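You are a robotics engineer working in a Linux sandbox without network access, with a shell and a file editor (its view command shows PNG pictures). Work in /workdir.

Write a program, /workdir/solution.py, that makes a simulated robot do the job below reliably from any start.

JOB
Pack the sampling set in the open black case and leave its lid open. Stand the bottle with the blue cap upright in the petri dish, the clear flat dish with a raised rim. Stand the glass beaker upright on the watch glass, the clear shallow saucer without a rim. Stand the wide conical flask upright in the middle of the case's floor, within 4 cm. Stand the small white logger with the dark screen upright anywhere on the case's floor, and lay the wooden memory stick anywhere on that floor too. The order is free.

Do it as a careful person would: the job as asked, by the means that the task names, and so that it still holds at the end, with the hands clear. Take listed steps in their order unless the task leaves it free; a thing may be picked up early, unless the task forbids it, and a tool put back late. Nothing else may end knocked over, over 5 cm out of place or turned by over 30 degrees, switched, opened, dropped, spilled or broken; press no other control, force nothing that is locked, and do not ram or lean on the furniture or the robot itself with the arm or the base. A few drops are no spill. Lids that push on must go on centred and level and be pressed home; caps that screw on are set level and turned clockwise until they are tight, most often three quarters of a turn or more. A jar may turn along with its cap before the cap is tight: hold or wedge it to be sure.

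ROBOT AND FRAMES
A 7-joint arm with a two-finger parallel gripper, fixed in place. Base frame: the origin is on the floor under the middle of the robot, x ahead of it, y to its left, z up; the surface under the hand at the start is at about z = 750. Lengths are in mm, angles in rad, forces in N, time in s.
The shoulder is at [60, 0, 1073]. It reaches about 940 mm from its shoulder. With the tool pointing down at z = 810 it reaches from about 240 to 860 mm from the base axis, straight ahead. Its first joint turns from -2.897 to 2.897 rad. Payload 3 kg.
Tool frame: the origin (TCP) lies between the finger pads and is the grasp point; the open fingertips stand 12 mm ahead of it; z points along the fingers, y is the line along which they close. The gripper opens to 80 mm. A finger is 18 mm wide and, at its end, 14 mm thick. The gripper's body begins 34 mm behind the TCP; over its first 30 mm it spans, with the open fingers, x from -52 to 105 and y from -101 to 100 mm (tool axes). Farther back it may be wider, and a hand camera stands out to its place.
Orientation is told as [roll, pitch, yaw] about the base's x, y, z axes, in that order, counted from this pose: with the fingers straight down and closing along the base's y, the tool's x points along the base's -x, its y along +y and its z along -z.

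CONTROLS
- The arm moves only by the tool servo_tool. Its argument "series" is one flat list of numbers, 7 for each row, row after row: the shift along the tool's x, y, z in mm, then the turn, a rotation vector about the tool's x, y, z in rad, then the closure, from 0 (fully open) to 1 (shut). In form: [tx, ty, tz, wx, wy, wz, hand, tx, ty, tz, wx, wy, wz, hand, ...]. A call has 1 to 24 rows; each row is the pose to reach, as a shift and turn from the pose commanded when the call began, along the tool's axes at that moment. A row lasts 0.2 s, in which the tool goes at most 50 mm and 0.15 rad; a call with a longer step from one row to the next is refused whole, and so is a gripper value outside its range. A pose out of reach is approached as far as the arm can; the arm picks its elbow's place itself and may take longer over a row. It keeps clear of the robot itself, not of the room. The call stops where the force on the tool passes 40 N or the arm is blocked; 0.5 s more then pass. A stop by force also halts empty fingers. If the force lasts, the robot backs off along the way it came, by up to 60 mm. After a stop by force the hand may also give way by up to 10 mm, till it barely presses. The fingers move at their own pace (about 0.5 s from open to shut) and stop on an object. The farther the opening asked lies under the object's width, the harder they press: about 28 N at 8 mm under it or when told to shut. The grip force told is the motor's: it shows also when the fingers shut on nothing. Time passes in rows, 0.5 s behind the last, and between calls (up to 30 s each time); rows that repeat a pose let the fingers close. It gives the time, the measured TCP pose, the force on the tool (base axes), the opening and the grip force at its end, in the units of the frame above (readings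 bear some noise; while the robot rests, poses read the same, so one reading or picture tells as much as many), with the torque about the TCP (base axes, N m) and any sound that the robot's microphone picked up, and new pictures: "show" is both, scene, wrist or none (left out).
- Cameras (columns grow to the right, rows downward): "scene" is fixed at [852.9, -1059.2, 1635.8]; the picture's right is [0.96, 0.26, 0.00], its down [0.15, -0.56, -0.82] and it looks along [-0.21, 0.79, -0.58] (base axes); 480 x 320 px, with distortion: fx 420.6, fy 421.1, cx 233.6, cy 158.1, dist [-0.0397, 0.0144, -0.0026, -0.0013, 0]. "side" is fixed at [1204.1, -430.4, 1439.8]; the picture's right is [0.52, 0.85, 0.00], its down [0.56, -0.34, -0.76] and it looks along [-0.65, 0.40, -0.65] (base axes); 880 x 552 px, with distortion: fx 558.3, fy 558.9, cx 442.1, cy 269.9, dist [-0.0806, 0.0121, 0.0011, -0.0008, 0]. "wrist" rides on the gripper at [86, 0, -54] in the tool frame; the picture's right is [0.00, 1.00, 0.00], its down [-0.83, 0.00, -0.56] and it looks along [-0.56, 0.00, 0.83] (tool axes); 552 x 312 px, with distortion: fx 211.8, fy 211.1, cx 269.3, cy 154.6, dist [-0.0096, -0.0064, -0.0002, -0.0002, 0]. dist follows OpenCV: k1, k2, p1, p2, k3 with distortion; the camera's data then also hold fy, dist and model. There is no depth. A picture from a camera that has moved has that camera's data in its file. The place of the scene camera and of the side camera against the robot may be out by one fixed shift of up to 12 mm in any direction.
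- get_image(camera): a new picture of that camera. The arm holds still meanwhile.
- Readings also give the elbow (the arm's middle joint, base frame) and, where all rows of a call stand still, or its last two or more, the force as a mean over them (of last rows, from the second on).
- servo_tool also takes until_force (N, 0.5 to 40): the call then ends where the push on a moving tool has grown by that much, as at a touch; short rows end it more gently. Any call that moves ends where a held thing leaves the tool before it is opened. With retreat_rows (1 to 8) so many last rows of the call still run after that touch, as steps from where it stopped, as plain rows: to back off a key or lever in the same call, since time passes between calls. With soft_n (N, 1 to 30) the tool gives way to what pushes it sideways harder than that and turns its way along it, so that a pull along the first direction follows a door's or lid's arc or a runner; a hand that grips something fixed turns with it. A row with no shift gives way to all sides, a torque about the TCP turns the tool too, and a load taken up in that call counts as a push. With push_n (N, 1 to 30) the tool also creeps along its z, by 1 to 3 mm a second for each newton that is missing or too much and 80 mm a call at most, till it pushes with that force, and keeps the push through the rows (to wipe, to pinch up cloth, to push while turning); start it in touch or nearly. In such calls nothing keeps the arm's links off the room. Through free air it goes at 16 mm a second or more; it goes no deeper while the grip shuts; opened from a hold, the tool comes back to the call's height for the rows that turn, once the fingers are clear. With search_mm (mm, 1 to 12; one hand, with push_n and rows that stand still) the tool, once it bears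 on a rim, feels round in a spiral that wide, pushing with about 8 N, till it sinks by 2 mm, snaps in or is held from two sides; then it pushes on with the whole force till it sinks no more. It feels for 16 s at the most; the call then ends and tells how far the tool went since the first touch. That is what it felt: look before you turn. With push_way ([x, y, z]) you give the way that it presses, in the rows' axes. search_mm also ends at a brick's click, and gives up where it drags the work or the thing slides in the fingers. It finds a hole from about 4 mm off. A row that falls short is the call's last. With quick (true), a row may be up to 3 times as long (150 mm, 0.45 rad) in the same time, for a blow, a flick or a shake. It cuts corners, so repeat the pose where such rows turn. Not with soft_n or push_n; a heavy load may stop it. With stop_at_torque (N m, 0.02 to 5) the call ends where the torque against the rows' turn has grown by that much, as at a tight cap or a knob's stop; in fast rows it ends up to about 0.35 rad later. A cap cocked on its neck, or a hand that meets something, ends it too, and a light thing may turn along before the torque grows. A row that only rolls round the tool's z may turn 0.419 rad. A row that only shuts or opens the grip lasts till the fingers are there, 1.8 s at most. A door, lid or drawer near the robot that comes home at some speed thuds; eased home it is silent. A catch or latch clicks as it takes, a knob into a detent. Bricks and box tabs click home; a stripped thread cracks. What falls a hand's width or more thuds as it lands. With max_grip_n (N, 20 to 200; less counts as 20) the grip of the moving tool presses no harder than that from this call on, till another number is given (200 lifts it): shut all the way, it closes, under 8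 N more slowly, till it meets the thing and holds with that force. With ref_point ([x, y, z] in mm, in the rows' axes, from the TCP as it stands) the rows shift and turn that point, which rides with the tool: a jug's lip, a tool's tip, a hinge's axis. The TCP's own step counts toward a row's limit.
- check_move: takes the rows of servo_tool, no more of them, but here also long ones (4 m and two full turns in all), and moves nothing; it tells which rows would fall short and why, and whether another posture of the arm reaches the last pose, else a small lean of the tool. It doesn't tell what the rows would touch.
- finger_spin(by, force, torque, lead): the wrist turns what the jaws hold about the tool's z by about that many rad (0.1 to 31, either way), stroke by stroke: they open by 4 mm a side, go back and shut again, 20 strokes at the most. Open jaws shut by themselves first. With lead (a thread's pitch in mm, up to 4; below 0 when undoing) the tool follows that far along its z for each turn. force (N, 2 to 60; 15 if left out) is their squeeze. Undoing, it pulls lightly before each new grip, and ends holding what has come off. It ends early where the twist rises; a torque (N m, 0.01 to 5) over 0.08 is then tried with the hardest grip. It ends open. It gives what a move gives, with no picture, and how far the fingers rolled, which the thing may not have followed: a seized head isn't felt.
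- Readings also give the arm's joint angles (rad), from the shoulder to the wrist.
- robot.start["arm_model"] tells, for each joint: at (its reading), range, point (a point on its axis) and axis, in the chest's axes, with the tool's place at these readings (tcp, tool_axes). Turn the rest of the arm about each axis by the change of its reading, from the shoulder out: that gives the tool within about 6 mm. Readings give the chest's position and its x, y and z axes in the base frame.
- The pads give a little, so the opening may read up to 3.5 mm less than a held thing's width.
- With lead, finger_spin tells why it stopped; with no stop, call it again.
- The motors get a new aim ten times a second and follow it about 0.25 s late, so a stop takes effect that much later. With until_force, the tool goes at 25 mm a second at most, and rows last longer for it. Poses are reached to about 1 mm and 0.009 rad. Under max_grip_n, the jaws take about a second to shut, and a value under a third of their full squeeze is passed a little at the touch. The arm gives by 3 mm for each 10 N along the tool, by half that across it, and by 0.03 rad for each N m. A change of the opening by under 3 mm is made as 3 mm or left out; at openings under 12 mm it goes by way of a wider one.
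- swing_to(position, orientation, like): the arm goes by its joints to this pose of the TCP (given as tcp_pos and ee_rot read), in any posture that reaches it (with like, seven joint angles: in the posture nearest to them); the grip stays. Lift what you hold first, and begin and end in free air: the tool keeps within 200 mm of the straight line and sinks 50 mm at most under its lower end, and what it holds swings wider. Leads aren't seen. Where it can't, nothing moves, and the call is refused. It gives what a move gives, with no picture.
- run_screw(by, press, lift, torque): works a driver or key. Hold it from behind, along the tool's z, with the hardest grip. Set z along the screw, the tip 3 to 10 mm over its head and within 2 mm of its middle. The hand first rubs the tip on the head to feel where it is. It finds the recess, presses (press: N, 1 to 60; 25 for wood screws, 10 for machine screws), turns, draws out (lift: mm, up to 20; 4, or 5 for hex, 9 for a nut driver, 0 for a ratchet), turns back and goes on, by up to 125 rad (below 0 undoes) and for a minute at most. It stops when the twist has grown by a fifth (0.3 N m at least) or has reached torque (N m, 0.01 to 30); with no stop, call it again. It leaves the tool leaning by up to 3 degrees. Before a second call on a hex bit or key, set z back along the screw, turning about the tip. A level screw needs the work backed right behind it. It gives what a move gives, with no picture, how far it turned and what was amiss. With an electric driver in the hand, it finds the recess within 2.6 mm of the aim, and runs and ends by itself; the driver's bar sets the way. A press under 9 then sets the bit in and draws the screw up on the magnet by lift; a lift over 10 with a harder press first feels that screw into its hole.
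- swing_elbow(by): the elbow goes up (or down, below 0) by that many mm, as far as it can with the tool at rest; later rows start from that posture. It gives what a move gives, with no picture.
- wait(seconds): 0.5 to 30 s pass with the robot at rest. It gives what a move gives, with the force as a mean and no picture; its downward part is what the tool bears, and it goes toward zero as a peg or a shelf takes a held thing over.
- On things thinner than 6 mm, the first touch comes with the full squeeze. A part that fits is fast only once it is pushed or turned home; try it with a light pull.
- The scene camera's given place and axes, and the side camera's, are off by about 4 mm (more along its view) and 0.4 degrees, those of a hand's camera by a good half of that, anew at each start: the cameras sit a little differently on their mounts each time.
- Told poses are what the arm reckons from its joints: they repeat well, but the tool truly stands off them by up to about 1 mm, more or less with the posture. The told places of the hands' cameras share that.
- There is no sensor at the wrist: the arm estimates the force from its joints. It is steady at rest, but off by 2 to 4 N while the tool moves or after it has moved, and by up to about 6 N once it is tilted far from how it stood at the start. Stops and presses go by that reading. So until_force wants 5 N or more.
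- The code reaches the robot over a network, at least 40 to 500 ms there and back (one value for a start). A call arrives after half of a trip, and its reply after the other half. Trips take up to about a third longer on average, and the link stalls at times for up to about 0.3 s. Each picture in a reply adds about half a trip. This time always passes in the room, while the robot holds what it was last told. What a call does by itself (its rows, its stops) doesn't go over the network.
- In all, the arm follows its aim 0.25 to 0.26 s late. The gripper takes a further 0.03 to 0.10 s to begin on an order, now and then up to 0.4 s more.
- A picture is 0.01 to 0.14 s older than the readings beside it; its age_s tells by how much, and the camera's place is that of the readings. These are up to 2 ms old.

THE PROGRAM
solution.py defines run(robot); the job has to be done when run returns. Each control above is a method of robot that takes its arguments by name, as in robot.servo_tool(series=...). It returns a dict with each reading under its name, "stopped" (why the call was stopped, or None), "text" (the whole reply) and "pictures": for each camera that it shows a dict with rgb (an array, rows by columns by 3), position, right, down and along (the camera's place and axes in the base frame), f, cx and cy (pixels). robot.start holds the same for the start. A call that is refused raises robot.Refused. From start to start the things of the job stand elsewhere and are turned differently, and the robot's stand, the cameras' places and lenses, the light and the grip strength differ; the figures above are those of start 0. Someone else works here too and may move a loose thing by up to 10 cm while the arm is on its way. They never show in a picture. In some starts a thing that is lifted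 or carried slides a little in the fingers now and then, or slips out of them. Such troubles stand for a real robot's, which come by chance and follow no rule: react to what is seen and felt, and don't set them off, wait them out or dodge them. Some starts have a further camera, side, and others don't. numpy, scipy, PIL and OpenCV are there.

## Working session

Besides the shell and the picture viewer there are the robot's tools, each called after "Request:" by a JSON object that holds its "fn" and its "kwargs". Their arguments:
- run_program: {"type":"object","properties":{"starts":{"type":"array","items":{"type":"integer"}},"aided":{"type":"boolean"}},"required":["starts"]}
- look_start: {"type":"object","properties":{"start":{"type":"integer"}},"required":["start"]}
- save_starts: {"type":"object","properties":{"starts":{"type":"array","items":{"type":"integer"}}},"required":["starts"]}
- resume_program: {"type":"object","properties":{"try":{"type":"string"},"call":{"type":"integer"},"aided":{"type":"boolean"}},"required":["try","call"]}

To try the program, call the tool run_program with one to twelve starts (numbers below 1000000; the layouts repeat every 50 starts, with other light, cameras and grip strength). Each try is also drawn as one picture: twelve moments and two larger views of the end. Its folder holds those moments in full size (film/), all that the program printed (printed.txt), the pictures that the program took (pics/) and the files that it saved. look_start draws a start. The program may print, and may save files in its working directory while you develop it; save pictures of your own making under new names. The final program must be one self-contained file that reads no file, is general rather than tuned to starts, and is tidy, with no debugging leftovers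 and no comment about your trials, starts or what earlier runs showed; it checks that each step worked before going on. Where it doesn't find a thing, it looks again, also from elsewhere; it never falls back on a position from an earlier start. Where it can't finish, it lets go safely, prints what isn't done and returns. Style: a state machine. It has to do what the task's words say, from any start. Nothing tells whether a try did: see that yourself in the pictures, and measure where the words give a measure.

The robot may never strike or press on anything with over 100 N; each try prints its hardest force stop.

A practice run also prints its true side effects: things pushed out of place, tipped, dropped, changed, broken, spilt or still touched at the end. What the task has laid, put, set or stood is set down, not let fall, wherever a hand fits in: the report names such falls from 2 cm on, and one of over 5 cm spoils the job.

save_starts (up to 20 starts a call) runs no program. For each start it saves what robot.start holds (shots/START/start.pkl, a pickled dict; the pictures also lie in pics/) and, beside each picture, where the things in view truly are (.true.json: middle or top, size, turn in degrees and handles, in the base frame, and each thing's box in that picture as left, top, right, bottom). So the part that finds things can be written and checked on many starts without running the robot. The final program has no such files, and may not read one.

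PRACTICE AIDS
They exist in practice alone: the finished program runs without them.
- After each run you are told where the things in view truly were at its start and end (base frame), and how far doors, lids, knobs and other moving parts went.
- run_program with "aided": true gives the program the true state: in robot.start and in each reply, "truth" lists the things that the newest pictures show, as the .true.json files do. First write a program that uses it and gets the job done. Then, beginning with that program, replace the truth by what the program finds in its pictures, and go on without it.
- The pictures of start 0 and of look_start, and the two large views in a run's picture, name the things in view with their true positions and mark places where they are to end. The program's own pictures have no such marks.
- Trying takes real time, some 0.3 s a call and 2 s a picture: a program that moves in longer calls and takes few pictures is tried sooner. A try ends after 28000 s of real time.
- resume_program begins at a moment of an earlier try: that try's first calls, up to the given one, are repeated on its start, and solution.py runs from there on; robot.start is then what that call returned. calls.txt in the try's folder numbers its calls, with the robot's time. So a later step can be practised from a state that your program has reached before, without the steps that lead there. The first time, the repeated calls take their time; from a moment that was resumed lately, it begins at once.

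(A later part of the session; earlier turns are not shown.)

```bash
cd /workdir && cat src/c_view.py src/d_find.py
```

```text
# ---------------------------------------------------------------- pictures

def blur(image, sigma):
    return cv2.GaussianBlur(image, (0, 0), sigma)


class View:
    """One picture with its camera, and the parts of it that the robot itself doesn't cover."""

    def __init__(self, picture, joints, opening, on_wrist, frame=None):
        self.on_wrist = on_wrist
        axes = Rotation.from_matrix(np.array([picture[k] for k in ("right", "down", "along")]).T).as_matrix()
        self.frame = pose(axes, picture["position"]) if frame is None else frame
        self.focal = np.array([picture["f"], picture.get("fy", picture["f"])])
        self.centre = np.array([picture["cx"], picture["cy"]])
        self.dist = np.array(picture.get("dist", np.zeros(5)), float)
        self.rgb = np.asarray(picture["rgb"], np.float32)
        self.free = self.unmasked(link_frames(joints), opening)
        grey = self.rgb.mean(2)
        light = (grey > np.percentile(grey, 80)) & (grey < 250) & (self.free > 0)
        self.white = np.median(self.rgb[light], 0) if light.sum() > 50 else np.full(3, 200.0)
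        self.white = (self.white * max(1.0, 150 / self.white.mean())).astype(np.float32)
        self.grey = grey / self.white.mean()
        self.tone, self.shade = np.sqrt(self.grey + 0.02), np.log(self.grey + 0.08)
        red, green, blue = np.moveaxis(blur(self.rgb, 0.6) / self.white, 2, 0)
        self.blue = (blue - np.maximum(red, green)) / (blue + 0.08)
        self.wood = np.minimum(red - blue, 2.5 * np.minimum(green - blue, red - green)) / (red + 0.08)

    @property
    def eye(self):
        return self.frame[:3, 3]

    def unmasked(self, frames, opening):
        hand = hand_balls(opening)[:-3]
        centres, radii = apply(frames[7], hand[:, :3]), hand[:, 3] + 1.5
        if not self.on_wrist:
            arm, arm_radii = arm_balls(frames)
            trunk = np.vstack([segment(SHOULDER - 330 * UP, SHOULDER, 6), segment(SHOULDER, frames[2, :3, 3], 5)])
            centres = np.vstack([centres, arm, trunk])
            radii = np.concatenate([radii, arm_radii, np.full(len(trunk), 95.0)])
        free = np.ones(self.rgb.shape[:2], np.float32)
        depth = (centres - self.eye) @ self.frame[:3, 2]
        for pixel, radius, z in zip(self.project(centres), radii, depth):
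            if z > 25 and pixel[0] > -5000:
                cv2.circle(free, tuple(int(v) for v in np.round(pixel)), int(radius * self.focal[0] / z + 1), 0, -1)
        free[:2], free[-2:], free[:, :2], free[:, -2:] = 0, 0, 0, 0
        return free

    def project(self, points):
        """Pixels of the points; those well outside the lens's field land far off the picture."""
        p = (points - self.eye) @ self.frame[:3, :3]
        depth = np.maximum(p[..., 2], 1e-3)
        x, y = p[..., 0] / depth, p[..., 1] / depth
        r = x * x + y * y
        k1, k2, p1, p2, k3 = self.dist
        gain = 1 + r * (k1 + r * (k2 + r * k3))
        bent = np.stack([x * gain + 2 * p1 * x * y + p2 * (r + 2 * x * x),
                         y * gain + 2 * p2 * x * y + p1 * (r + 2 * y * y)], -1)
        return np.where((r < 3)[..., None], self.centre + self.focal * bent, -1e4)

    def on_level(self, pixels, z):
        """Where the pixels' rays meet the level z."""
        matrix = np.array([[self.focal[0], 0, self.centre[0]], [0, self.focal[1], self.centre[1]], [0, 0, 1]])
        flat = cv2.undistortPoints(np.asarray(pixels, float).reshape(-1, 1, 2), matrix, self.dist)[:, 0]
        rays = np.column_stack([flat, np.ones(len(flat))]) @ self.frame[:3, :3].T
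        return self.eye + rays * ((z - self.eye[2]) / np.minimum(rays[:, 2], -1e-3))[:, None]

    @staticmethod
    def read(image, pixels):
        """The image's values at the pixels (..., 2), zero outside."""
        flat = pixels.reshape(-1, 2).astype(np.float32)
        spare = 512 - len(flat) % 512
        rows = np.vstack([flat, np.zeros((spare, 2), np.float32)]).reshape(-1, 512, 2)
        values = cv2.remap(image, rows, None, cv2.INTER_LINEAR).reshape((-1,) + image.shape[2:])
        return values[:len(flat)].reshape(pixels.shape[:-1] + image.shape[2:])

    def sees(self, points, solids=(), pixels=None):
        """Which points lie in the picture, behind neither the robot nor one of the solids."""
        seen = self.read(self.free, self.project(points) if pixels is None else pixels) > 0.99
        for solid in solids:
            if seen.any():
                seen[seen] = ~solid.hides(self.eye, points[seen])
        return seen

    def darkness(self):
        return np.clip((0.62 - blur(self.grey, 0.8)) / 0.3, 0, 1)


class Chart:
    """A level grid of cells round a point, on which pictures are laid flat."""

    def __init__(self, middle, reach, cell):
        self.cell = cell
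        steps = np.arange(-round(reach / cell), round(reach / cell) + 1) * cell
        self.xy = np.stack(np.meshgrid(middle[0] + steps, middle[1] + steps), -1)
        self.shape = self.xy.shape[:2]

    def points(self, z):
        return np.dstack([self.xy, np.broadcast_to(z, self.shape)])

    def lay(self, view, image, z, solids=()):
        """The image as it falls on the level z, and the cells that the view sees."""
        points = self.points(z)
        pixels = view.project(points)
        return view.read(image, pixels), view.sees(points, solids, pixels).astype(np.float32)

    def shifts(self, layer, offsets):
        """For each offset, the layer's values at that offset from every cell."""
        steps = np.round(np.asarray(offsets)[:, :2] / self.cell).astype(int)
        pad = np.abs(steps).max()
        wide = np.pad(layer, pad)
        return [wide[y:y + self.shape[0], x:x + self.shape[1]] for x, y in steps + pad]

    def peaks(self, score, count=1, apart=0.0):
        """The cells and values of the highest scores, each that far from the better ones."""
        found = []
        for _ in range(count):
            at = np.unravel_index(np.argmax(score), self.shape)
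            if score[at] > 0 or not found:
                found.append((at, float(score[at])))
                score = np.where(np.abs(self.xy - self.xy[at]).max(-1) < apart, 0, score) if count > 1 else score
        return found


def search_pattern(views, pattern, chart, allowed, count=12):
    """The level poses at which a pattern of (points, weight) best matches the pictures' dark parts."""
    layers = {}
    maps = [view.darkness() - 0.5 for view in views]
    for z in {p[2] for points, _ in pattern for p in points}:
        laid = [chart.lay(view, image, BENCH_Z + z) for view, image in zip(views, maps)]
        layers[z] = sum(value * seen for value, seen in laid) / (sum(seen for _, seen in laid) + 0.5)
    found = []
    for yaw in np.radians(np.arange(0, 360, 5)):
        score = 0
        for points, weight in pattern:
            turned = points @ turn(2, yaw).T
            for z in set(points[:, 2]):
                score = score + sum(chart.shifts(layers[z], turned[points[:, 2] == z])) * weight / len(points)
        for at, value in chart.peaks(np.where(allowed(yaw), score, -np.inf)):
            found.append((value, flat_pose(*chart.xy[at], BENCH_Z, yaw)))
    return distinct(found, 20, 0.15, count)


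def distinct(scored, apart, turned, count):
    """The best of the (score, frame) pairs, leaving out those close to a better one."""
    kept = []
    for score, frame in sorted(scored, key=lambda pair: -pair[0]):
        if len(kept) < count and not any(np.linalg.norm(frame[:3, 3] - other[:3, 3]) < apart
                                         and np.abs(frame[:3, :3] - other[:3, :3]).max() < turned
                                         for _, other in kept):
            kept.append((score, frame))
    return kept


# ---------------------------------------------------------------- fitting outlines to pictures

def block_edges(block, eye, spacing=9.0):
    """Points on those edges of a block that face the eye: places, directions, and ways out of the block."""
    local_eye = block.local(eye)
    found = [np.zeros((0, 9))]
    for axis in range(3):
        i, j = (axis + 1) % 3, (axis + 2) % 3
        length = block.half[axis] - 4
        for si, sj in grid([-1, 1], [-1, 1]):
            if si * local_eye[i] > block.half[i] or sj * local_eye[j] > block.half[j]:
                rows = np.zeros((int(2 * length / spacing) + 2, 9))
                rows[:, axis], rows[:, 3 + axis] = np.linspace(-length, length, len(rows)), 1
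                rows[:, [i, j]], rows[:, [6 + i, 6 + j]] = (si * block.half[i], sj * block.half[j]), (si, sj)
                found.append(rows)
    rows = np.vstack(found)
    rot = block.frame[:3, :3]
    return apply(block.frame, rows[:, :3]), rows[:, 3:6] @ rot.T, rows[:, 6:] @ rot.T


def ring_edges(frame, radius, z, count=48):
    out = ring(1, 0, count) @ frame[:3, :3].T
    return apply(frame, ring(radius, z, count)), np.cross(frame[:3, 2], out), out


def outline(corners, eye, count=60):
    """Points along the outline of a convex body, as the eye sees it: places, directions and ways out."""
    rays = corners - eye
    flat = rays @ np.linalg.svd(rays.mean(0)[None])[2].T
    if np.ptp(np.sign(flat[:, 0])) or np.abs(flat[:, 0]).min() < 10:
        return np.zeros((3, 0, 3))
    flat = flat[:, 1:] / flat[:, :1]
    order = cv2.convexHull(flat.astype(np.float32), returnPoints=False)[:, 0]
    order = np.append(order, order[0])
    run = np.append(0, np.cumsum(np.linalg.norm(np.diff(flat[order], axis=0), axis=1)))
    side, share = np.divmod(np.interp((np.arange(count) + 0.5) / count * run[-1], run, np.arange(len(run))), 1)
    first, second = corners[order[side.astype(int)]], corners[order[side.astype(int) + 1]]
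    points, along = first + share[:, None] * (second - first), unit(second - first)
    out = unit(np.cross(along, points - eye))
    return points, along, out * np.sign(((points - corners.mean(0)) * out).sum(1))[:, None]


class Match:
    """For points on a model's edges, the pixels across each edge at which the picture shows it."""

    def __init__(self, view, edges, image, response, reach, solids=()):
        points, along, out = edges
        seen = view.sees(points + 0.5 * out, solids)
        points, along, out = points[seen], along[seen], out[seen]
        pixels = view.project(points)
        tangent = view.project(points + along) - pixels
        tangent /= np.linalg.norm(tangent, axis=1, keepdims=True) + 1e-9
        normal = tangent[:, ::-1] * (1, -1)
        normal *= np.where(((view.project(points + out) - pixels) * normal).sum(1) < 0, -1, 1)[:, None]
        steps = np.arange(-2 * reach - 6, 2 * reach + 7) / 2
        across = pixels[:, None] + steps[:, None] * normal[:, None]
        profile = np.mean([view.read(image, across + k * tangent[:, None]) for k in (-1.5, 0, 1.5)], 0)
        strength = response(profile) * (view.read(view.free, across) > 0.99)
        strength = (strength * (1 - 0.4 * (steps / reach) ** 2))[:, 5:-5]
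        rows, best = np.arange(len(points)), np.argmax(strength[:, 1:-1], 1) + 1
        left, top, right = (strength[rows, best + k] for k in (-1, 0, 1))
        shift = steps[5:-5][best] + 0.25 * np.clip((left - right) / np.minimum(left - 2 * top + right, -1e-6), -1, 1)
        self.view, self.points, self.normal = view, points, normal
        self.target = pixels + shift[:, None] * normal
        self.weight = np.clip(top, 0, 1) * (top >= np.maximum(left, right))

    def misses(self, change=np.eye(4)):
        """Pixels by which the points, once moved by the change, lie off what was seen."""
        return ((self.view.project(apply(change, self.points)) - self.target) * self.normal).sum(1)


def slid(profile, k):
    return np.roll(profile, -k, 1)


def step_up(scale):
    """Response to an edge where the image rises on the way out of the model."""
    return lambda p: (slid(p, 2) + slid(p, 3) - slid(p, -2) - slid(p, -3)) / (2 * scale)


def step_down(scale):
    return step_up(-scale)


def any_step(scale):
    return lambda p: np.abs(step_up(scale)(p))


def ridge(inner, middle, outer):
    """By how much the middle is darker or lighter than both its sides."""
    return np.maximum(np.minimum(inner, outer) - middle, middle - np.maximum(inner, outer))


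def line(scale):
    """Response to a thin line."""
    return lambda p: ridge(slid(p, -5), (slid(p, -1) + p + slid(p, 1)) / 3, slid(p, 5)) / scale


def robust_step(misses, weight, spreads, soft):
    """The parameter step that makes misses(step) small, with outliers played down."""
    spreads = np.asarray(spreads, float)
    base = misses(np.zeros(len(spreads)))
    jac = np.column_stack([(misses(1e-3 * row) - base) / 1e-3 for row in np.diag(spreads)])
    step = np.zeros(len(spreads))
    for k in range(6):
        w = weight / (1 + ((base + jac @ step) / (soft * (3 if k < 2 else 1))) ** 2)
        step = -np.linalg.solve(jac.T @ (jac * w[:, None]) + np.eye(len(step)), jac.T @ (w * base))
    return step * spreads


def nudge(frame, step):
    """The change that shifts a frame by step[:3] and turns it by step[3:], along and about its own axes."""
    return frame @ pose(from_rotvec(step[3:]), step[:3]) @ np.linalg.inv(frame)


LEVEL = (20, 20, 0, 0, 0, 0.2)
SLIDE = (20, 20, 0, 0, 0, 0)


def fit(frame, views, matcher, freedom, reaches):
    """Fit a model's frame to the views; also the share of its seen edge points that then agree."""
    free = np.flatnonzero(freedom)
    for reach in reaches:
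        matches = [m for view in views for m in matcher(view, frame, reach)]
        weight = np.concatenate([m.weight for m in matches] + [[]])
        if weight.sum() < 3:
            return frame, 0.0

        def change(step):
            return nudge(frame, np.bincount(free, step, 6))

        def misses(step):
            return np.concatenate([m.misses(change(step)) for m in matches])

        step = robust_step(misses, weight, np.array(freedom)[free], max(0.6, reach / 5))
        agreed = (weight * (np.abs(misses(step)) < 1.2)).sum() / (len(weight) + 10)
        frame = change(step) @ frame
    return frame, float(agreed)


PAD_CORNER = (10.0, 8.73, -5.4)


def camera_mount(picture, joints, tool, opening):
    """The hand camera's pose in the tool frame, set right by the edges of the dark finger pads."""
    view = View(picture, joints, opening, True)
    view.free[:] = 1
    x, y, z = PAD_CORNER
    run = np.linspace(2.5, 14, 7)
    rows = np.array([row for side in (1, -1) for d in run for row in (
        (x, side * (opening / 2 + y), z + d, 0, 0, 1, 0, side, 0),
        (x - d, side * (opening / 2 + y), z, 1, 0, 0, 0, side, 0))])
    edges = apply(tool, rows[:, :3]), rows[:, 3:6] @ tool[:3, :3].T, rows[:, 6:] @ tool[:3, :3].T
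    for reach in (14, 8, 4, 3):
        match = Match(view, edges, view.grey, step_up(0.2), reach)
        step = robust_step(lambda s: match.misses(inverse(nudge(view.frame, s))),
                           match.weight, (2, 2, 3, 0.004, 0.004, 0.004), max(0.5, reach / 6))
        view.frame = nudge(view.frame, step) @ view.frame
    return inverse(tool) @ view.frame


# ---------------------------------------------------------------- finding the workstation and the case

def rectangle(x0, y0, x1, y1, z, count=8):
    corners = [(x0, y0, z), (x1, y0, z), (x1, y1, z), (x0, y1, z), (x0, y0, z)]
    return np.vstack([segment(a, b, count + 1)[:-1] for a, b in zip(corners, corners[1:])])


def lid_points(xs, lengths):
    points = apply(HINGE, grid(xs, -np.array(lengths), [-9]))
    points[:, 2] = np.round(points[:, 2])
    return points


WORKSTATION_PATTERN = [
    (np.vstack([rectangle(-138, -195, 286, -44, 20), segment((-100, -119, 20), (250, -119, 20), 8)]), 1.0),
    (grid([15, 90, 170, 250, 323], [15, 70, 130], [90]), 0.7),
    (np.vstack([segment((-175, -200, 0), (-175, 100, 0), 8), segment((-160, -230, 0), (150, -225, 0), 8),
                segment((-160, 5, 0), (-40, 5, 0), 4)]), -1.0),
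    (grid([-290, -230], [-230, -120, 0, 120], [0]), -0.5),
]
CASE_PATTERN = [
    (np.vstack([rectangle(-133, -113, 133, 113, 20), grid([-60, 60], [-50, 30], [20])]), 1.0),
    (lid_points([-130, -60, 60, 130], [60, 150, 235]), 0.8),
    (np.vstack([segment((-170, 100, 20), (-170, -130, 20), 8), segment((-150, -150, 20), (150, -150, 20), 9),
                segment((170, 100, 20), (170, -130, 20), 8)]), -1.0),
    (np.vstack([lid_points([-170, 170], [60, 150, 235]), lid_points([-120, -60, 0, 60, 120], [280])]), -0.4),
]


WORKSTATION_HULLS = [grid([0, 336], [-2, 293], [4, COMPUTER_TOP]),
                     apply(KEYBOARD.frame, np.vstack([grid([-223, 223], [-87], [-8, -3]), grid([-223, 223], [87], [-8, 6])]))]
CASE_HULLS = [rounded(144, 124.5, 12.5, 10, 39), apply(HINGE, rounded(144, 124.5, 12.5, -17, -3) - (0, 125, 0))]


def dark_outline(hulls, blocks, others=()):
    """A matcher for the outlines of dark bodies, which fill the blocks, against the light bench."""
    def matcher(view, frame, reach):
        return [Match(view, outline(apply(frame, hull), view.eye, 80), view.grey, step_up(0.3), reach,
                      placed(blocks[:k] + blocks[k + 1:], frame) + list(others)) for k, hull in enumerate(hulls)]
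    return matcher


def best_dark_fit(views, guesses, matcher):
    """Of the scored guesses, the one that fits best: its frame and its share of agreeing edges."""
    fits = [(score, *fit(frame, views, matcher, LEVEL, (10, 6, 4))) for score, frame in guesses]
    return max(fits, key=lambda f: 0.5 * f[0] + f[2])[1:]


def find_workstation(views):
    chart = Chart((450, 0), 950, 12)

    def faces_robot(yaw):
        robot = -chart.xy @ turn(2, yaw)[:2, :2]
        return (robot[..., 1] < -350) & (np.linalg.norm(robot, axis=-1) < 1000)

    guesses = search_pattern(views, WORKSTATION_PATTERN, chart, faces_robot)
    return best_dark_fit(views, guesses, dark_outline(WORKSTATION_HULLS, [COMPUTER, KEYBOARD]))


def find_case(views, workstation):
    chart = Chart((450, 0), 900, 10)
    cells = chart.points(BENCH_Z + 10)
    room = np.min([s.distance(cells) for s in placed([KEYBOARD, COMPUTER, ANALYSER], workstation)], 0)
    allowed = (room > 110) & (np.abs(np.hypot(cells[..., 0], cells[..., 1]) - 650) < 300)
    guesses = search_pattern(views, CASE_PATTERN, chart, lambda yaw: allowed)
    return best_dark_fit(views, guesses, dark_outline(CASE_HULLS, [CASE_BODY, LID]))
```

```bash
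cd /workdir && cat src/d_looks.py src/d_more.py src/e_things.py
```

```text
# ---------------------------------------------------------------- how the things look

def body(corners, count=48):
    return lambda frame, eye: outline(apply(frame, corners), eye, count)


def hoop(radius, z, count=48):
    return lambda frame, eye: ring_edges(frame, radius, z, count)


def front(corners, count=32):
    """The outline of a face that shows only from the frame's -y."""
    def edges(frame, eye):
        facing = unit(frame[:3, 3] - eye) @ frame[:3, 1] > 0.25
        return outline(apply(frame, corners), eye, count) if facing else np.zeros((3, 0, 3))
    return edges


def patch_clue(layer, low, high, z, radius):
    """Where a patch of that radius, z over the ground, is high in one of the view's layers."""
    def clue(view, chart, ground, solids):
        flat, seen = chart.lay(view, np.clip((getattr(view, layer) - low) / (high - low), 0, 1), ground + z, solids)
        sigma = radius / 2 / chart.cell
        return blur(flat, sigma) - 0.6 * blur(flat, 3 * sigma), seen
    return clue


def ring_clue(radius, z, contrast, scale):
    """Where a ring of that radius, z over the ground, stands out by some contrast across it."""
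    def clue(view, chart, ground, solids):
        fine = chart.cell * view.focal[0] / max(view.eye[2] - np.median(ground) - z, 60)
        flat, seen = chart.lay(view, blur(view.tone, 0.45 * fine + 0.1), ground + z, solids)
        seen = cv2.erode(seen, np.ones((5, 5)))
        bands = [chart.shifts(flat, ring(radius + step, 0, 32)) for step in (-4, 0, 4)]
        masks = chart.shifts(seen, ring(radius, 0, 32))
        total = sum(np.clip(contrast(*band) / scale, 0, 1) * mask for *band, mask in zip(*bands, masks))
        return blur(total / (sum(masks) + 4), 0.7), sum(masks) / 32
    return clue


class Looks:
    """Clues to where a thing may be, the turns worth trying, and its parts: edges, layer and response."""

    def __init__(self, clues, turns, least, *parts):
        self.clues, self.least, self.parts = clues, least, parts
        self.yaws = np.arange(turns) * 2 * np.pi / turns
        self.freedom = LEVEL if turns > 1 else SLIDE

    def matcher(self, solids=()):
        return lambda view, frame, reach: [
            Match(view, shape(frame, view.eye), getattr(view, layer), response, reach, solids)
            for shape, layer, response in self.parts]

    def refit(self, frame, views, solids=(), reaches=(5, 3)):
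        return fit(frame, views, self.matcher(solids), self.freedom, reaches)

    def search(self, views, chart, ground, allowed, solids=(), count=9):
        """The frame on the ground's allowed cells that fits the views best, and how well."""
        clues = [clue(view, chart, ground, solids) for clue in self.clues for view in views]
        score = sum(value * seen for value, seen in clues) / (sum(seen for _, seen in clues) + 0.5)
        solids = [s for s in solids if any(s.hides(v.eye, chart.points(ground + 9)[::8, ::8]).any() for v in views)]
        fits = [self.refit(flat_pose(*chart.xy[at], ground[at], yaw), views, solids, (5, 3) if len(self.yaws) == 1 else (9, 6))
                for at, _ in chart.peaks(score * allowed, count, 18) for yaw in self.yaws]
        fits = [self.refit(frame, views, solids) for _, frame in distinct([f[::-1] for f in fits], 3, 0.1, 3)]
        return max(fits, key=lambda f: f[1])


def lathe(*rings):
    return np.vstack([ring(radius, z) for radius, z in rings])


def upright_slab(half_x, half_z, radius, z, *ys):
    return rounded(half_x, half_z, radius, *ys)[:, [0, 2, 1]] + z * UP


def spout_yaw(frame, views):
    """The way in which the beaker's rim bulges."""
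    bulge = np.zeros(72)
    for view in views:
        circles = np.array([apply(frame, ring(radius, 94, 72)) for radius in (30.7, 34.5, 38.3, 42)])
        tone = view.read(blur(view.tone, 0.6), view.project(circles))
        inner, outer = (np.clip(ridge(*tone[k:k + 3]) / 0.15, -0.3, 1) for k in (0, 1))
        seen = view.sees(circles[2])
        if seen.any():
            bulge += seen * (outer - inner - np.median((outer - inner)[seen])) / np.linalg.norm(view.eye - circles[1, 0]) ** 2
    return yaw_of(frame) + np.radians(5 * np.argmax(sum(np.roll(bulge, k) for k in (-2, -1, 0, 0, 1, 2))))


def lighter_inside(inner, middle, outer):
    return np.maximum(inner, middle) - outer


def unlike_inside(inner, middle, outer):
    return np.abs(inner - outer)


BOTTLE_LOOKS = Looks([patch_clue("blue", 0.15, 0.35, 135, 22)], 1, 0.3,
                     (body(lathe((23.3, 116), (23.3, 141.3))), "blue", step_down(0.2)),
                     (body(lathe((34, 1), (35, 6), (35, 96)), 24), "tone", any_step(0.06)))
BEAKER_LOOKS = Looks([ring_clue(34.5, 94, ridge, 0.07)], 1, 0.3, (hoop(34.5, 94), "tone", line(0.08)),
                     (body(lathe((33.5, 0.5), (35.3, 88)), 24), "tone", any_step(0.06)))
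FLASK_LOOKS = Looks([ring_clue(16.2, 143, ridge, 0.06), ring_clue(41.5, 3, unlike_inside, 0.05)], 1, 0.3,
                    (hoop(16.2, 143, 32), "tone", line(0.06)),
                    (body(lathe((41.5, 0), (41.2, 8.5), (19, 100)), 32), "tone", any_step(0.05)))
LOGGER_LOOKS = Looks([patch_clue("tone", 0.55, 0.8, 74, 14)], 12, 0.45,
                     (body(upright_slab(34, 37.3, 12, 38, -13.5, 13.5)), "tone", step_down(0.15)),
                     (front(upright_slab(30, 34, 9.5, 38, -14)), "tone", step_up(0.2)))
STICK_LOOKS = Looks([patch_clue("wood", 0.15, 0.35, 8, 12)], 12, 0.4,
                    (body(rounded(11, 26.3, 3, 1.5, 9.5) - (0, 6.3, 0), 40), "wood", step_down(0.2)),
                    (body(grid([-6, 6], [20, 32], [3, 7]), 10), "tone", step_down(0.15)))
WHITE_STICK_LOOKS = Looks([patch_clue("tone", 0.55, 0.8, 7, 10)], 12, 0.55,
                          (body(rounded(9.5, 16.5, 3, 1.5, 7) - (0, 6, 0), 36), "tone", step_down(0.2)),
                          (body(grid([-6, 6], [10.5, 22.5], [2, 6]), 10), "tone", step_down(0.15)))
PETRI_LOOKS = Looks([ring_clue(44, 10, lighter_inside, 0.03)], 1, 0.25,
                    (body(lathe((44.3, 1.5), (44, 14))), "tone", step_down(0.03)), (hoop(43.5, 13), "tone", line(0.03)))
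WATCH_GLASS_LOOKS = Looks([ring_clue(38.5, 11, lighter_inside, 0.03)], 1, 0.25, (hoop(40, 11.2), "tone", step_down(0.03)))


# ---------------------------------------------------------------- a black box that may stand in the case

BOX_LID = Block((-76, -43.5, -14), (76, 43.5, 14))
BOX_BODY = Block((-72.5, -40, -23), (72.5, 40, 23))
BODY_IN_LID = pose(at=(0, 0, -15))
TUMBLE = (20, 20, 20, 0.15, 0.15, 0.15)
LEVELS = np.arange(44, 141, 6.0)
CASE_EDGES = [rounded(144, 124.5, 12.5, 39), rounded(139, 119, 9, 39), rounded(138, 118, 9, 4), rounded(144, 124.5, 12.5, 8)]


def flat_slopes(view, chart, case):
    """The picture's slopes at each level and cell, scaled to 1 at a clear edge, and where they count."""
    unexplained = np.ones_like(view.free)
    for corners in CASE_EDGES:
        pixels = view.project(outline(apply(case, corners), view.eye, 100)[0])
        for a, b in zip(pixels, np.roll(pixels, 1, 0)):
            if min(a[0], b[0]) > -5000:
                cv2.line(unexplained, tuple(int(v) for v in a.round()), tuple(int(v) for v in b.round()), 0, 3)
    layers = np.dstack([blur(view.shade, 1.0), unexplained])
    laid = [chart.lay(view, layers, BENCH_Z + z, [LID.placed(case)]) for z in LEVELS]
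    seen = np.array([cv2.erode(mask, np.ones((3, 3))) * flat[..., 1] for flat, mask in laid])
    dy, dx = np.gradient(np.array([flat[..., 0] for flat, _ in laid]), axis=(1, 2))
    size = np.hypot(dx, dy) + 1e-6
    rise = (chart.xy - view.eye[:2]) / (view.eye[2] - BENCH_Z - LEVELS)[:, None, None, None]
    strength = np.clip(size / 0.04 - 0.25, 0, 1)
    strength *= np.clip(3 - 3 * np.array([blur(layer, 3.5) for layer in strength]), 0, 1) * seen
    return dx / size, dy / size, ((dx * rise[..., 0] + dy * rise[..., 1]) / size).astype(np.float32), strength, seen


def box_guesses(views, case):
    """Poses of the box's lid whose top edges the views support, with the box lying flat or on its long side."""
    chart, pad = Chart(case[:2, 3], 250, 3.5), np.array([30, 30, 4])
    slopes = [flat_slopes(view, chart, case) for view in views]
    sights = np.maximum(sum(s[4] for s in slopes) + 0.3, 2)

    def votes(way):
        way = way.astype(np.float32)
        total = sum(strength * np.maximum(1 - 7 * (x * way[0] + y * way[1] + z * way[2]) ** 2, 0)
                    for x, y, z, strength, _ in slopes)
        return np.pad((total / sights) ** 1.5, pad[::-1, None])

    def mean_along(volume, ends, count, level):
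        steps = np.round(segment(*ends, count) / (chart.cell, chart.cell, 6)).astype(int) + pad
        return sum(volume[z + level, y:y + chart.shape[0], x:x + chart.shape[1]] for x, y, z in steps) / count

    found, over_case = [], CASE_BODY.placed(case).distance(chart.points(BENCH_Z)) < 25
    for heading in np.radians(np.arange(0, 180, 5)):
        across = votes(turn(2, heading)[:, 1])
        for pitch in np.radians([-14, 0, 14]):
            rot = turn(2, heading) @ turn(1, pitch)
            along = votes(rot[:, 0])
            for half, height, rolls in ((43.5, 49, [0]), (14, 87, [QUARTER, -QUARTER])):
                foot = LEVELS - height * np.cos(pitch) - 76 * abs(np.sin(pitch))
                for level in np.flatnonzero((np.abs(foot - 7) < 9) | ((np.abs(foot - 40) < 6) & (pitch == 0))):
                    score = sum(mean_along(along, grid([-66, 66], [s * half], [0]) @ rot.T, 6, level)
                                + 0.6 * mean_along(across, grid([75 * s], [6 - half, half - 6], [0]) @ rot.T, 3, level)
                                for s in (1, -1))
                    found += [(value, pose(rot, (*chart.xy[at], BENCH_Z + LEVELS[level])) @ pose(turn(0, roll), (0, 0, half - 57.5)))
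                              for at, value in chart.peaks(score * over_case) for roll in rolls]
    return distinct(found, 10, 0.15, 30)


def block_matcher(block, solids):
    return lambda view, frame, reach: [
        Match(view, block_edges(block.placed(frame), view.eye), view.shade, any_step(0.12), reach, solids)]


def fit_box(lid, views, solids):
    """The box's lid and body as blocks fitted to the views, and how well they agree."""
    base = lid @ BODY_IN_LID
    for reaches in ((8, 5), (4, 3)):
        lid, top = fit(lid, views, block_matcher(BOX_LID, solids + [BOX_BODY.placed(base)]), TUMBLE, reaches)
        base, low = fit(lid @ BODY_IN_LID, views, block_matcher(BOX_BODY, solids + [BOX_LID.placed(lid)]),
                        (1, 1, 1, 0.01, 0.01, 0.01), reaches)
    return [BOX_LID.placed(lid), BOX_BODY.placed(base)], 0.75 * top + 0.25 * low


# ---------------------------------------------------------------- the things and how they are held

def stance_pose(stance):
    """Tool poses for stances: rows of x, y, z, yaw and tilt."""
    return pose(tool_axes(stance[..., 3], stance[..., 4]), stance[..., :3])


def stance_of(tool):
    yaw = np.arctan2(-tool[0, 1], tool[1, 1])
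    return np.array([*tool[:3, 3], yaw, np.arctan2(*-(turn(2, -yaw) @ tool[:3, 2])[::2])])


def stance_at(spot, grip):
    """The stances that take things at spots (x, y, z, yaw) by grips, which are stances in their frames."""
    spot, grip = np.asarray(spot, float), np.asarray(grip, float)
    at = spot[..., :3] + (turn(2, spot[..., 3]) @ grip[..., :3, None])[..., 0]
    return np.concatenate([at, np.stack(np.broadcast_arrays(spot[..., 3] + grip[..., 3], grip[..., 4]), -1)], -1)


def spot_frame(spot):
    return flat_pose(*np.moveaxis(np.asarray(spot, float), -1, 0))


def shifted(stance, shift):
    shift = np.asarray(shift, float)
    return stance + np.concatenate([shift, np.zeros(shift.shape[:-1] + (stance.shape[-1] - 3,))], -1)


def backed_off(stance, distance):
    return shifted(stance, -distance * stance_pose(stance)[..., :3, 2])


class Grip:
    """One way to hold a thing: the stances that do it, the width held and how much it is disliked."""

    def __init__(self, yaws, tilt, height, width, opening, cost, back=0.0):
        yaws = np.asarray(yaws, float)
        self.stances = np.column_stack([back * np.cos(yaws), back * np.sin(yaws), np.full(len(yaws), height),
                                        yaws, np.full(len(yaws), tilt)])
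        self.width, self.opening, self.cost = width, opening, cost


class Kind:
    """A thing's shape, as solids and as balls in the frame of its foot, and its grips."""

    def __init__(self, name, height, solids, cover, grips):
        self.name, self.height, self.solids, self.cover = name, height, solids, cover
        self.grips = [g for g in grips if clearance(
            apply(stance_pose(g.stances[:1]), PALM_BALLS[:, :3]), PALM_BALLS[:, 3], solids)[0] > 3]


def round_cover(*rings):
    """Balls that line a round thing, ring by ring of radius and height."""
    return np.vstack([balls(ring(r - 6, z, 16 if r > 25 else 8), 6) for r, z in rings])


def block_cover(half_x, half_y, height, radius):
    steps = [np.linspace(low + radius, high - radius, int((high - low) / (3 * radius)) + 2)
             for low, high in ((-half_x, half_x), (-half_y, half_y), (0, height))]
    return balls(np.unique(grid(*steps), axis=0), radius + 0.5)


ALL_YAWS = np.radians(np.arange(0, 360, 15))
ALONG, ACROSS = np.array([0, np.pi]), np.array([QUARTER, -QUARTER])


def tilts(*degrees):
    return np.radians(sorted({sign * d for d in degrees for sign in (1, -1)}))


BOTTLE = Kind("bottle", 142, [Cone(0, 100, 35, 35), Cone(100, 116, 35, 22), Cone(116, 142, 23.5, 23.5)],
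              round_cover((35, 6), (35, 24), (35, 42), (35, 60), (35, 78), (35, 96), (23.5, 122), (23.5, 136)),
              [Grip(ALL_YAWS, t, 130, 47, 76, abs(t)) for t in tilts(0, 10, 20, 30, 45, 60)])
BEAKER = Kind("beaker", 95, [Cone(0, 95, 35.5, 35.5)],
              round_cover((35, 6), (35, 24), (35, 42), (35, 60), (35, 76), (39, 89)),
              [Grip(ALL_YAWS, t, 80 + 6 * abs(t), 69, 80, 2 * abs(t)) for t in tilts(0, 8, 15, 22, 30, 38)])
FLASK = Kind("flask", 145, [Cone(0, 14, 42, 42), Cone(14, 105, 42, 17), Cone(105, 145, 18, 18)],
             round_cover((42, 6), (40, 22), (35, 40), (29, 62), (23, 85), (18, 110), (18, 139)),
             [Grip(ALL_YAWS, t, 126, 33, 70, abs(t)) for t in tilts(0, 15, 30, 45, 60)])
LOGGER = Kind("logger", 76, [Block((-34, -14, 0), (34, 14, 70)), Block((-26, -14, 70), (26, 14, 78))],
              block_cover(34, 14, 76, 6),
              [Grip(ALONG, t, 58, 28, 60, abs(t), np.clip(22 * t, -17, 17)) for t in tilts(0, 15, 30, 42, 52, 62, 72)]
              + [Grip(ACROSS, t, 55, 68, 80, 0.7 + abs(t)) for t in tilts(0, 15, 30, 42, 52, 62, 72)])
STICK = Kind("stick", 10, [Block((-10.5, -32, 0), (10.5, 32, 10))], block_cover(10.5, 32, 10, 4.5),
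             [Grip(yaws, t, 1.5 + 12 * np.cos(t) + 8 * abs(np.sin(t)), width, opening, cost + abs(t))
              for yaws, width, opening, cost in ((ACROSS, 21, 40, 0), (ACROSS, 21, 29, 0.6), (ALONG, 64, 78, 1))
              for t in tilts(0, 12, 24, 36, 48)])
KINDS = [STICK, LOGGER, BEAKER, BOTTLE, FLASK]
```

```bash
cd /workdir && cat src/f_plan.py src/g_world.py src/h_robot.py
```

```text
# ---------------------------------------------------------------- planning moves

TRUNK = [Cone(-400, 130, 105, 105, pose(at=SHOULDER)), Block((-260, -190, 0), (190, 190, 745))]
HAND_CORNERS = np.vstack([balls(grid([0], [-76, 76], [-98, -60]), 30), PALM_BALLS[-3:-2]])
ARM_SLACK = 8.0
SWIVELS = (0, 0.6, -0.6, 1.2, -1.2)
LONGEST_SWING = np.array([1.0, 0.9, 1.0, 0.9, 1.4, 1.2, 2.0])


def straight(*stances, count=5):
    """Evenly spaced stances along the lines through the given ones, without the first."""
    share = np.linspace(0, 1, count + 1)[1:, None]
    return np.concatenate([a[..., None, :] + share * (b - a)[..., None, :]
                           for a, b in zip(stances, stances[1:])], -2)


def crowding(gap, least):
    """The cost of coming that close to something; below the least gap it is endless."""
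    return np.where(gap < least, np.inf, 10 / np.maximum(gap + 2, 1))


def best_of(costs, count):
    order = np.argsort(costs)[:count]
    return order[np.isfinite(costs[order])]


class Space:
    """The room as it stands for a hand with some opening, and with a thing held by some stance."""

    def __init__(self, solids, opening, kind=None, held=None):
        self.solids, self.cover, self.upright = list(solids), hand_balls(opening), None
        if kind is not None:
            thing = inverse(stance_pose(held))
            self.cover = np.vstack([self.cover, balls(apply(thing, kind.cover[:, :3]), kind.cover[:, 3])])
            self.upright = thing[:3, 2]

    def tool_gap(self, tools):
        return clearance(apply(tools, self.cover[:, :3]), self.cover[:, 3], self.solids + TRUNK)

    def hand_gap(self, stances):
        return self.tool_gap(stance_pose(stances))

    def arm_gap(self, frames):
        """How far the arm stays from the room and from its own hand."""
        corners = apply(inverse(frames[..., 4, :, :]) @ frames[..., 7, :, :], HAND_CORNERS[:, :3])
        forearm = ARM_BALLS[4]
        apart = np.linalg.norm(corners[..., None, :] - forearm[:, :3], axis=-1) - HAND_CORNERS[:, 3:] - forearm[:, 3]
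        return np.minimum(clearance(*arm_balls(frames), self.solids, 40 + ARM_SLACK) - ARM_SLACK, apart.min((-1, -2)) + 10)

    def gap(self, joints):
        frames = link_frames(joints)
        return np.minimum(self.arm_gap(frames), self.tool_gap(frames[..., 7, :, :]))

    def arm_cost(self, joints):
        """The cost of postures, for nearness to the room, to the joints' limits and to a straight wrist."""
        slack = np.minimum(joints - JOINT_LOW, JOINT_HIGH - joints).min(-1)
        return (crowding(self.arm_gap(link_frames(joints)), 2) + 0.04 / (slack + 0.03)
                + 0.03 / (np.abs(joints[..., 5]) + 0.02) + 0.1 * np.abs(joints[..., 2]))

    def posture_cost(self, stances):
        """The cost of the most natural posture that reaches each stance; endless if there is none."""
        cost = np.full(len(stances), np.inf)
        goals = stance_pose(stances)
        near = np.linalg.norm(goals[:, :3, 3] - 207 * goals[:, :3, 2] - SHOULDER, axis=1) < 805
        for swivel in SWIVELS:
            todo = np.flatnonzero(near & np.isinf(cost))
            if len(todo):
                joints, reached = natural_joints(goals[todo], swivel)
                cost[todo[reached]] = self.arm_cost(joints[reached])
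        return cost

    def follow(self, joints, paths):
        """The postures in which the arm ends these paths of stances, and the worst cost on the way."""
        joints = np.array(np.broadcast_to(joints, (len(paths), 7)))
        cost = np.zeros(len(paths))
        for k in range(paths.shape[1]):
            alive = np.flatnonzero(np.isfinite(cost))
            if len(alive):
                after, reached = solve_joints(stance_pose(paths[alive, k]), joints[alive], 8)
                smooth = np.abs(after - joints[alive]).max(1) < 0.4
                joints[alive] = after
                cost[alive] = np.where(reached & smooth, np.maximum(cost[alive], self.arm_cost(after)), np.inf)
        return joints, cost

    def entries(self, paths, costs, tightest=0):
        """Postures from which the arm can follow the paths: each one's path, joints and cost."""
        index = np.tile(np.arange(len(paths)), len(SWIVELS))
        joints, reached = natural_joints(stance_pose(paths[index, tightest]), np.repeat(SWIVELS, len(paths)))
        index, joints = index[reached], joints[reached]
        first, before = self.follow(joints, paths[index, tightest::-1])
        after = self.follow(joints, paths[index, tightest:])[1]
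        cost = costs[index] + np.maximum(before, after)
        keep = best_of(cost, 40)
        return index[keep], first[keep], cost[keep]

    def righted(self, tools):
        """The tool poses, turned as little as it takes to hold any load upright."""
        if self.upright is None:
            return tools
        lean = tools[:, :3, :3] @ self.upright
        axis = np.cross(lean, UP)
        axis *= (np.arccos(np.clip(lean[:, 2], -1, 1)) / (np.linalg.norm(axis, axis=1) + 1e-9))[:, None]
        return pose(from_rotvec(axis) @ tools[:, :3, :3], tools[:, :3, 3])

    def stations(self, joints, goals, count, spread, random):
        """Free postures strewn about the ways from the joints to the goals, any load upright."""
        share = np.clip(random.uniform(-0.25, 1.25, (count, 1)), 0, 1)
        seeds = joints + share * (goals[random.integers(len(goals), size=count)] - joints)
        size = spread * random.uniform(0.1, 1, (count, 1))
        seeds = np.clip(seeds + size * random.normal(0, 0.15, (count, 7)) * LONGEST_SWING, JOINT_LOW, JOINT_HIGH)
        tools = tool_pose(seeds)
        inward = (tools[:, :3, 3] - SHOULDER) * (1, 1, 0) * random.uniform(-0.1, 0.3, (count, 1))
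        shift = random.normal(0, 50, (count, 3)) + random.uniform(0, 280, (count, 1)) * UP - inward
        found = solve_joints(self.righted(moved(tools, size * shift)), seeds, 8)[0]
        for _ in range(3):
            found = solve_joints(self.righted(tool_pose(found)), found, 2)[0]
        tools = tool_pose(found)
        return found[(np.abs(self.righted(tools) - tools).max((1, 2)) < 0.03) & (self.gap(found) > 20)]

    def swing_cost(self, a, b, gap_a, gap_b):
        """The cost of going by the joints from postures a to b, whose own gaps are given."""
        share = np.linspace(0, 1, 17)[1:-1, None]
        frames = link_frames(a[:, None] + share * (b - a)[:, None])
        tools, ends = frames[..., 7, :, :], tool_pose(np.stack([a, b], 1))[..., :3, 3]
        gap = np.minimum(self.arm_gap(frames), self.tool_gap(tools))
        away = np.linalg.norm(tools[..., None, :3, 3] - ends[:, None], axis=-1)
        least = np.minimum(18, (np.stack([gap_a, gap_b], 1)[:, None] - 2 + 0.1 * away).min(-1))
        bad = (ends[..., 2].min(1) - tools[..., 2, 3].min(1) > 35) | (away.sum(-1).max(1) > away[:, 0].sum(-1) + 90)
        if self.upright is not None:
            bad |= (tools[..., 2, :3] @ self.upright).min(1) < np.cos(0.17)
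        return np.where(bad, np.inf, 3 * (crowding(gap, least) - crowding(40, 0)).mean(1))

    def route(self, joints, goals, costs):
        """The postures through which the arm swings to the most worthwhile goal, and its index; or None."""
        random = np.random.default_rng(0)
        for count, spread in ((130, 1.0), (260, 1.6), (500, 2.0), (900, 1.4)) if len(goals) else ():
            likely = goals[best_of(costs + 0.4 * np.abs((goals - joints) / LONGEST_SWING).max(1), int(8 * spread))]
            way = self.search(np.vstack([joints, goals, self.stations(joints, likely, count, spread, random)]), costs)
            if way:
                return way
        return None

    def search(self, nodes, costs):
        """The cheapest way from the first node to one of those behind it that have costs, trying few swings."""
        gaps, goals = self.gap(nodes), np.arange(len(costs)) + 1
        apart = np.abs((nodes[:, None] - nodes) / LONGEST_SWING)
        hoped = np.where(apart.max(-1) < 1, 0.12 + 0.25 * np.linalg.norm(apart, axis=-1) ** 1.5, np.inf)
        tried, found = np.isinf(hoped) | np.eye(len(nodes), dtype=bool), None
        for batch in (15, 30, 60, 120, 200, 300, 400, 500, 600, 700, 800):
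            before = dijkstra(hoped, indices=0)
            after = (dijkstra(hoped, indices=goals) + costs[:, None]).min(0)
            if np.isinf(after[0]) or (found and found[0] < after[0] + 0.1 + batch / 250):
                break
            through = np.where(tried, np.inf, before[:, None] + hoped + after)
            i, j = np.unravel_index(best_of(through.ravel(), batch), through.shape)
            if len(i):
                hoped[i, j] = hoped[j, i] = hoped[i, j] + self.swing_cost(nodes[i], nodes[j], gaps[i], gaps[j])
                tried[i, j] = tried[j, i] = True
            length, previous = dijkstra(np.where(tried, hoped, np.inf), indices=0, return_predecessors=True)
            for goal in best_of(length[goals] + costs, 1):
                way = [goals[goal]]
                while previous[way[0]] > 0:
                    way.insert(0, previous[way[0]])
                found = length[goals[goal]] + costs[goal], nodes[way], goal
        return found and found[1:]


# ---------------------------------------------------------------- what is known of the room, and how to pack it

FLOOR_LEVEL = BENCH_Z + FLOOR_Z
PETRI, WATCH_GLASS = "petri dish", "watch glass"
DISH_SOLIDS = {PETRI: [Cone(0, 14, 44, 44)], WATCH_GLASS: [Cone(0, 13, 40, 40)]}
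DISH_FOR = {BOTTLE: PETRI, BEAKER: WATCH_GLASS}
SEAT = {PETRI: 2.0, WATCH_GLASS: 9.0}
APPROACH, LIFT = 65.0, 25.0


class World:
    """The frames of the furniture, the spots (x, y, z, yaw) of the things, and what else is in the way."""

    def __init__(self):
        self.workstation = self.case = None
        self.spots, self.dishes, self.clutter = {}, {}, {}
        self.packed = set()

    def furniture(self):
        return ([BENCH] + placed(WORKSTATION, self.workstation)
                + placed(CASE_WALLS + [CASE_FLOOR, LID, LID_CATCH], self.case))

    def solids(self, without=(), floors=True):
        found = [s for s in self.furniture() if floors or s.frame[2, 3] + s.half[2] > FLOOR_LEVEL + 1]
        found += [s for kind, spot in self.spots.items() if kind not in without
                  for s in placed(kind.solids, spot_frame(spot))]
        found += [s for name, spot in self.dishes.items() if name not in without
                  for s in placed(DISH_SOLIDS[name], spot_frame(spot))]
        return found + [s for name, group in self.clutter.items() if name not in without for s in group]

    def in_case(self, points):
        return apply(inverse(self.case), points)

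    def berths(self, kind):
        """Places on which the thing may be stood, and the cost of each."""
        if kind in DISH_FOR:
            name = DISH_FOR[kind]
            return (self.dishes[name][:3] + SEAT[name] * UP)[None], np.zeros(1)
        if kind is FLASK:
            local = grid(np.arange(-32, 33, 8), np.arange(-32, 33, 8), [FLOOR_Z])
            off = np.hypot(local[:, 0], local[:, 1])
            return apply(self.case, local[off < 34]), (off[off < 34] / 28) ** 2
        local = grid(np.arange(-112, 113, 16), np.arange(-96, 97, 16), [FLOOR_Z])
        return apply(self.case, local), np.zeros(len(local))

    def kept_free(self, kind):
        """The room that the things still to come will need."""
        solids = []
        for other in (BOTTLE, BEAKER, FLASK):
            if other is not kind and other not in self.packed and kind not in DISH_FOR:
                points, cost = self.berths(other)
                if other is FLASK:
                    around = self.solids(without=[FLASK, kind], floors=False)
                    cost = cost + crowding(clearance(points[:, None] + FLASK.cover[:, :3], FLASK.cover[:, 3], around), -50)
                solids.append(Cone(0, other.height, 44, 40, pose(at=points[np.argmin(cost)])))
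        return solids


def pick_ways(world, kind, grip):
    """Paths from the air into the grip and up again with the thing, and their costs."""
    stances = stance_at(world.spots[kind], grip.stances)
    paths = np.concatenate([backed_off(stances[:, None], np.linspace(APPROACH, 0, 5)[:, None]),
                            straight(stances, shifted(stances, LIFT * UP), count=2)], 1)
    space = Space(world.solids(without=[kind]), grip.opening)
    beside = Space([s for s in space.solids if s.frame[2, 3] + s.half[2] > world.spots[kind][2] + 1], grip.opening)
    cost = grip.cost + crowding(beside.hand_gap(paths).min(1), 1) + np.where(space.hand_gap(stances) < 0, np.inf, 0)
    if kind is BEAKER:
        cost += np.where(np.abs(np.sin(grip.stances[:, 3])) > 0.75, np.inf, 0)
    return paths, cost


def place_ways(world, kind, held, opening):
    """Paths that lower a thing held by that stance onto a berth and back off, their costs and the thing's spots."""
    points, cost = world.berths(kind)
    pairs = grid(np.arange(len(points)), ALL_YAWS - held[3] + yaw_of(world.case))
    index = pairs[:, 0].astype(int)
    spots, cost = np.column_stack([points[index], pairs[:, 1]]), cost[index]
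    without = [kind, DISH_FOR.get(kind)]
    beside, space = world.solids(without, floors=False), Space(world.solids(without), opening)
    if kind not in DISH_FOR:
        cover = apply(spot_frame(spots), kind.cover[:, :3])
        cost = cost + crowding(clearance(cover, kind.cover[:, 3], beside + world.kept_free(kind)), 3)
    stances = stance_at(spots, held)
    keep = best_of(cost, 900)
    cost[keep] += crowding(Space(beside, opening).hand_gap(stances[keep]), 2)
    keep = keep[best_of(cost[keep], 300)]
    keep = keep[best_of(cost[keep] + space.posture_cost(stances[keep]), 40)]
    spots, stances, cost = spots[keep], stances[keep], cost[keep]
    aside = -14 * world.case[:3, 1] * (kind in DISH_FOR)
    down = straight(shifted(stances, 90 * UP + aside * 4 / 3), shifted(stances, 54 * UP + aside * 2 / 3),
                    shifted(stances, 18 * UP), stances, count=2)
    paths = np.concatenate([down, straight(stances, backed_off(stances, APPROACH), count=4)], 1)
    cost += np.where((Space(beside, opening, kind, held).hand_gap(down).min(1) < (-2 if kind in DISH_FOR else 2))
                     | (space.hand_gap(paths).min(1) < 0), np.inf, 0)
    keep = best_of(cost, 40)
    return paths[keep], cost[keep], spots[keep]


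GRIP_STEP, SET_STEP = 4, 5


def plan_placing(world, kind, held, grip, joints):
    """The swings that carry a held thing over its berth, the path from there and the thing's spot; or None."""
    paths, costs, spots = place_ways(world, kind, held, grip.opening)
    space = Space(world.solids(without=[kind]), grip.width, kind, held)
    index, postures, costs = space.entries(paths, costs, SET_STEP)
    route = space.route(joints, postures, costs)
    return route and (route[0], paths[index[route[1]]], spots[index[route[1]]])


def plan_picking(world, kind, joints, opening):
    """The best grip by which the thing can be fetched and packed, its stance and the swings to it; or None."""
    space, options, ranked = Space(world.solids(without=[kind]), opening), [], []
    for grip in kind.grips:
        paths, cost = pick_ways(world, kind, grip)
        keep = best_of(cost, 24)
        total = cost[keep] + space.posture_cost(paths[keep, GRIP_STEP])
        if np.isfinite(total).any():
            keep = keep[best_of(total, 14)]
            options.append((total.min(), grip, grip.stances[keep], paths[keep], cost[keep]))
    for least, grip, stances, paths, cost in sorted(options, key=lambda o: o[0]):
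        if len(ranked) >= 4 and least + 1.2 > min(r[0] for r in ranked):
            break
        ways, placing, _ = place_ways(world, kind, stances[0], grip.opening)
        placing = space.entries(ways[:8], placing[:8], SET_STEP)[2]
        index, postures, cost = space.entries(paths, cost, GRIP_STEP)
        if len(placing) and len(cost):
            ranked.append((cost.min() + placing.min(), grip, stances[index], paths[index], postures, cost))
    for total, grip, stances, paths, postures, cost in sorted(ranked, key=lambda r: r[0])[:6]:
        route = Space(world.solids(), max(opening, grip.opening)).route(joints, postures, cost)
        if route:
            swings, k = route
            onward = plan_placing(world, kind, stances[k], grip, space.follow(postures[k], paths[k, None])[0][0])
            if onward:
                return grip, stances[k], swings, total, onward
    return None


def plan_look(space, joints, target, eyes, costs, blinds):
    """The swings that aim the hand's camera at the target from one of the eyes, past the blinds; or None."""
    for solid in blinds:
        costs = costs + np.where(solid.hides(target, eyes), np.inf, 0)
    keep = best_of(costs, 25)
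    along = target - eyes[keep]
    bearing, dip = np.arctan2(along[:, 1], along[:, 0]), np.arctan2(np.hypot(along[:, 0], along[:, 1]), along[:, 2])
    rolls = ALL_YAWS[::2]
    cameras = pose((turn(2, bearing) @ turn(1, dip))[:, None] @ turn(2, rolls), eyes[keep, None]).reshape(-1, 4, 4)
    tools = cameras @ inverse(CAMERA_MOUNT)
    costs = np.repeat(costs[keep], len(rolls)) + crowding(space.tool_gap(tools), 22) + 0.5 * (1 + tools[:, 2, 2])
    keep = best_of(costs, 300)
    postures, reached = natural_joints(tools[keep])
    costs = np.where(reached & (space.gap(postures) > 15), costs[keep] + space.arm_cost(postures), np.inf)
    keep = best_of(costs + 0.3 * np.abs((postures - joints) / LONGEST_SWING).max(1), 30)
    route = space.route(joints, postures[keep], costs[keep])
    return route and route[0]


def eyes_about(wanted, spread):
    """Places for the camera round the wanted one, and what it costs to settle for each."""
    offsets = np.vstack([np.zeros(3), np.random.default_rng(0).normal(0, spread, (24, 3)) * np.linspace(0.3, 1.6, 24)[:, None]])
    return wanted + offsets, 0.6 * np.linalg.norm(offsets, axis=1) / spread


# ---------------------------------------------------------------- driving the robot

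FULL_OPENING = 80.0


class Arm:
    """The robot's controls, with the last readings and the pose and opening last asked for."""

    def __init__(self, robot):
        self.robot, self.reading = robot, robot.start
        self.aim, self.asked = self.tool, FULL_OPENING

    @property
    def joints(self):
        return np.array(self.reading["joint angles"])

    @property
    def opening(self):
        return self.reading["opening"]

    @property
    def tool(self):
        return pose(Rotation.from_euler("xyz", self.reading["ee_rot"]).as_matrix() @ TOOL_DOWN, self.reading["tcp_pos"])

    @property
    def stance(self):
        return stance_of(self.aim)

    def note(self, reply, aim):
        """Take in a move's reply; true if the tool got where it was sent."""
        self.reading = reply
        arrived = not reply["stopped"] and np.linalg.norm(self.tool[:3, 3] - aim[:3, 3]) < 5
        self.aim = aim if arrived else self.tool
        return arrived

    def swing(self, postures):
        """Go by the joints through the postures; false if that was cut short."""
        for joints in postures:
            goal = tool_pose(joints)
            angles = Rotation.from_matrix(goal[:3, :3] @ TOOL_DOWN).as_euler("xyz")
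            try:
                reply = self.robot.swing_to(position=goal[:3, 3].tolist(), orientation=angles.tolist(),
                                            like=joints.tolist())
            except self.robot.Refused:
                return False
            if not self.note(reply, goal) or np.abs(self.joints - joints).max() > 0.5:
                return False
        return True

    def slide(self, *legs, **options):
        """Go straight through legs of (pose, mm a row); false if that was cut short."""
        poses = [self.aim]
        for goal, pace in legs:
            way = inverse(poses[-1]) @ goal
            count = int(max(np.linalg.norm(way[:3, 3]) / pace, np.linalg.norm(rotvec(way[:3, :3])) / 0.08) + 0.999)
            first = poses[-1]
            poses += [between(first, goal, (k + 1) / count) for k in range(count)]
        poses = poses[1:] or poses
        for chunk in range(0, len(poses), 24):
            steps = inverse(self.aim) @ np.array(poses[chunk:chunk + 24])
            closure = np.full(len(steps), 1 - self.asked / FULL_OPENING)
            series = np.column_stack([steps[:, :3, 3], rotvec(steps[:, :3, :3]), closure])
            if not self.note(self.robot.servo_tool(series=series.ravel().tolist(), **options), self.aim @ steps[-1]):
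                return False
        return True

    def jaws(self, opening):
        self.asked = opening
        self.slide()

    def view(self, camera="wrist"):
        picture = self.robot.get_image(camera=camera)["pictures"][camera]
        return View(picture, self.joints, self.opening, camera == "wrist")
```

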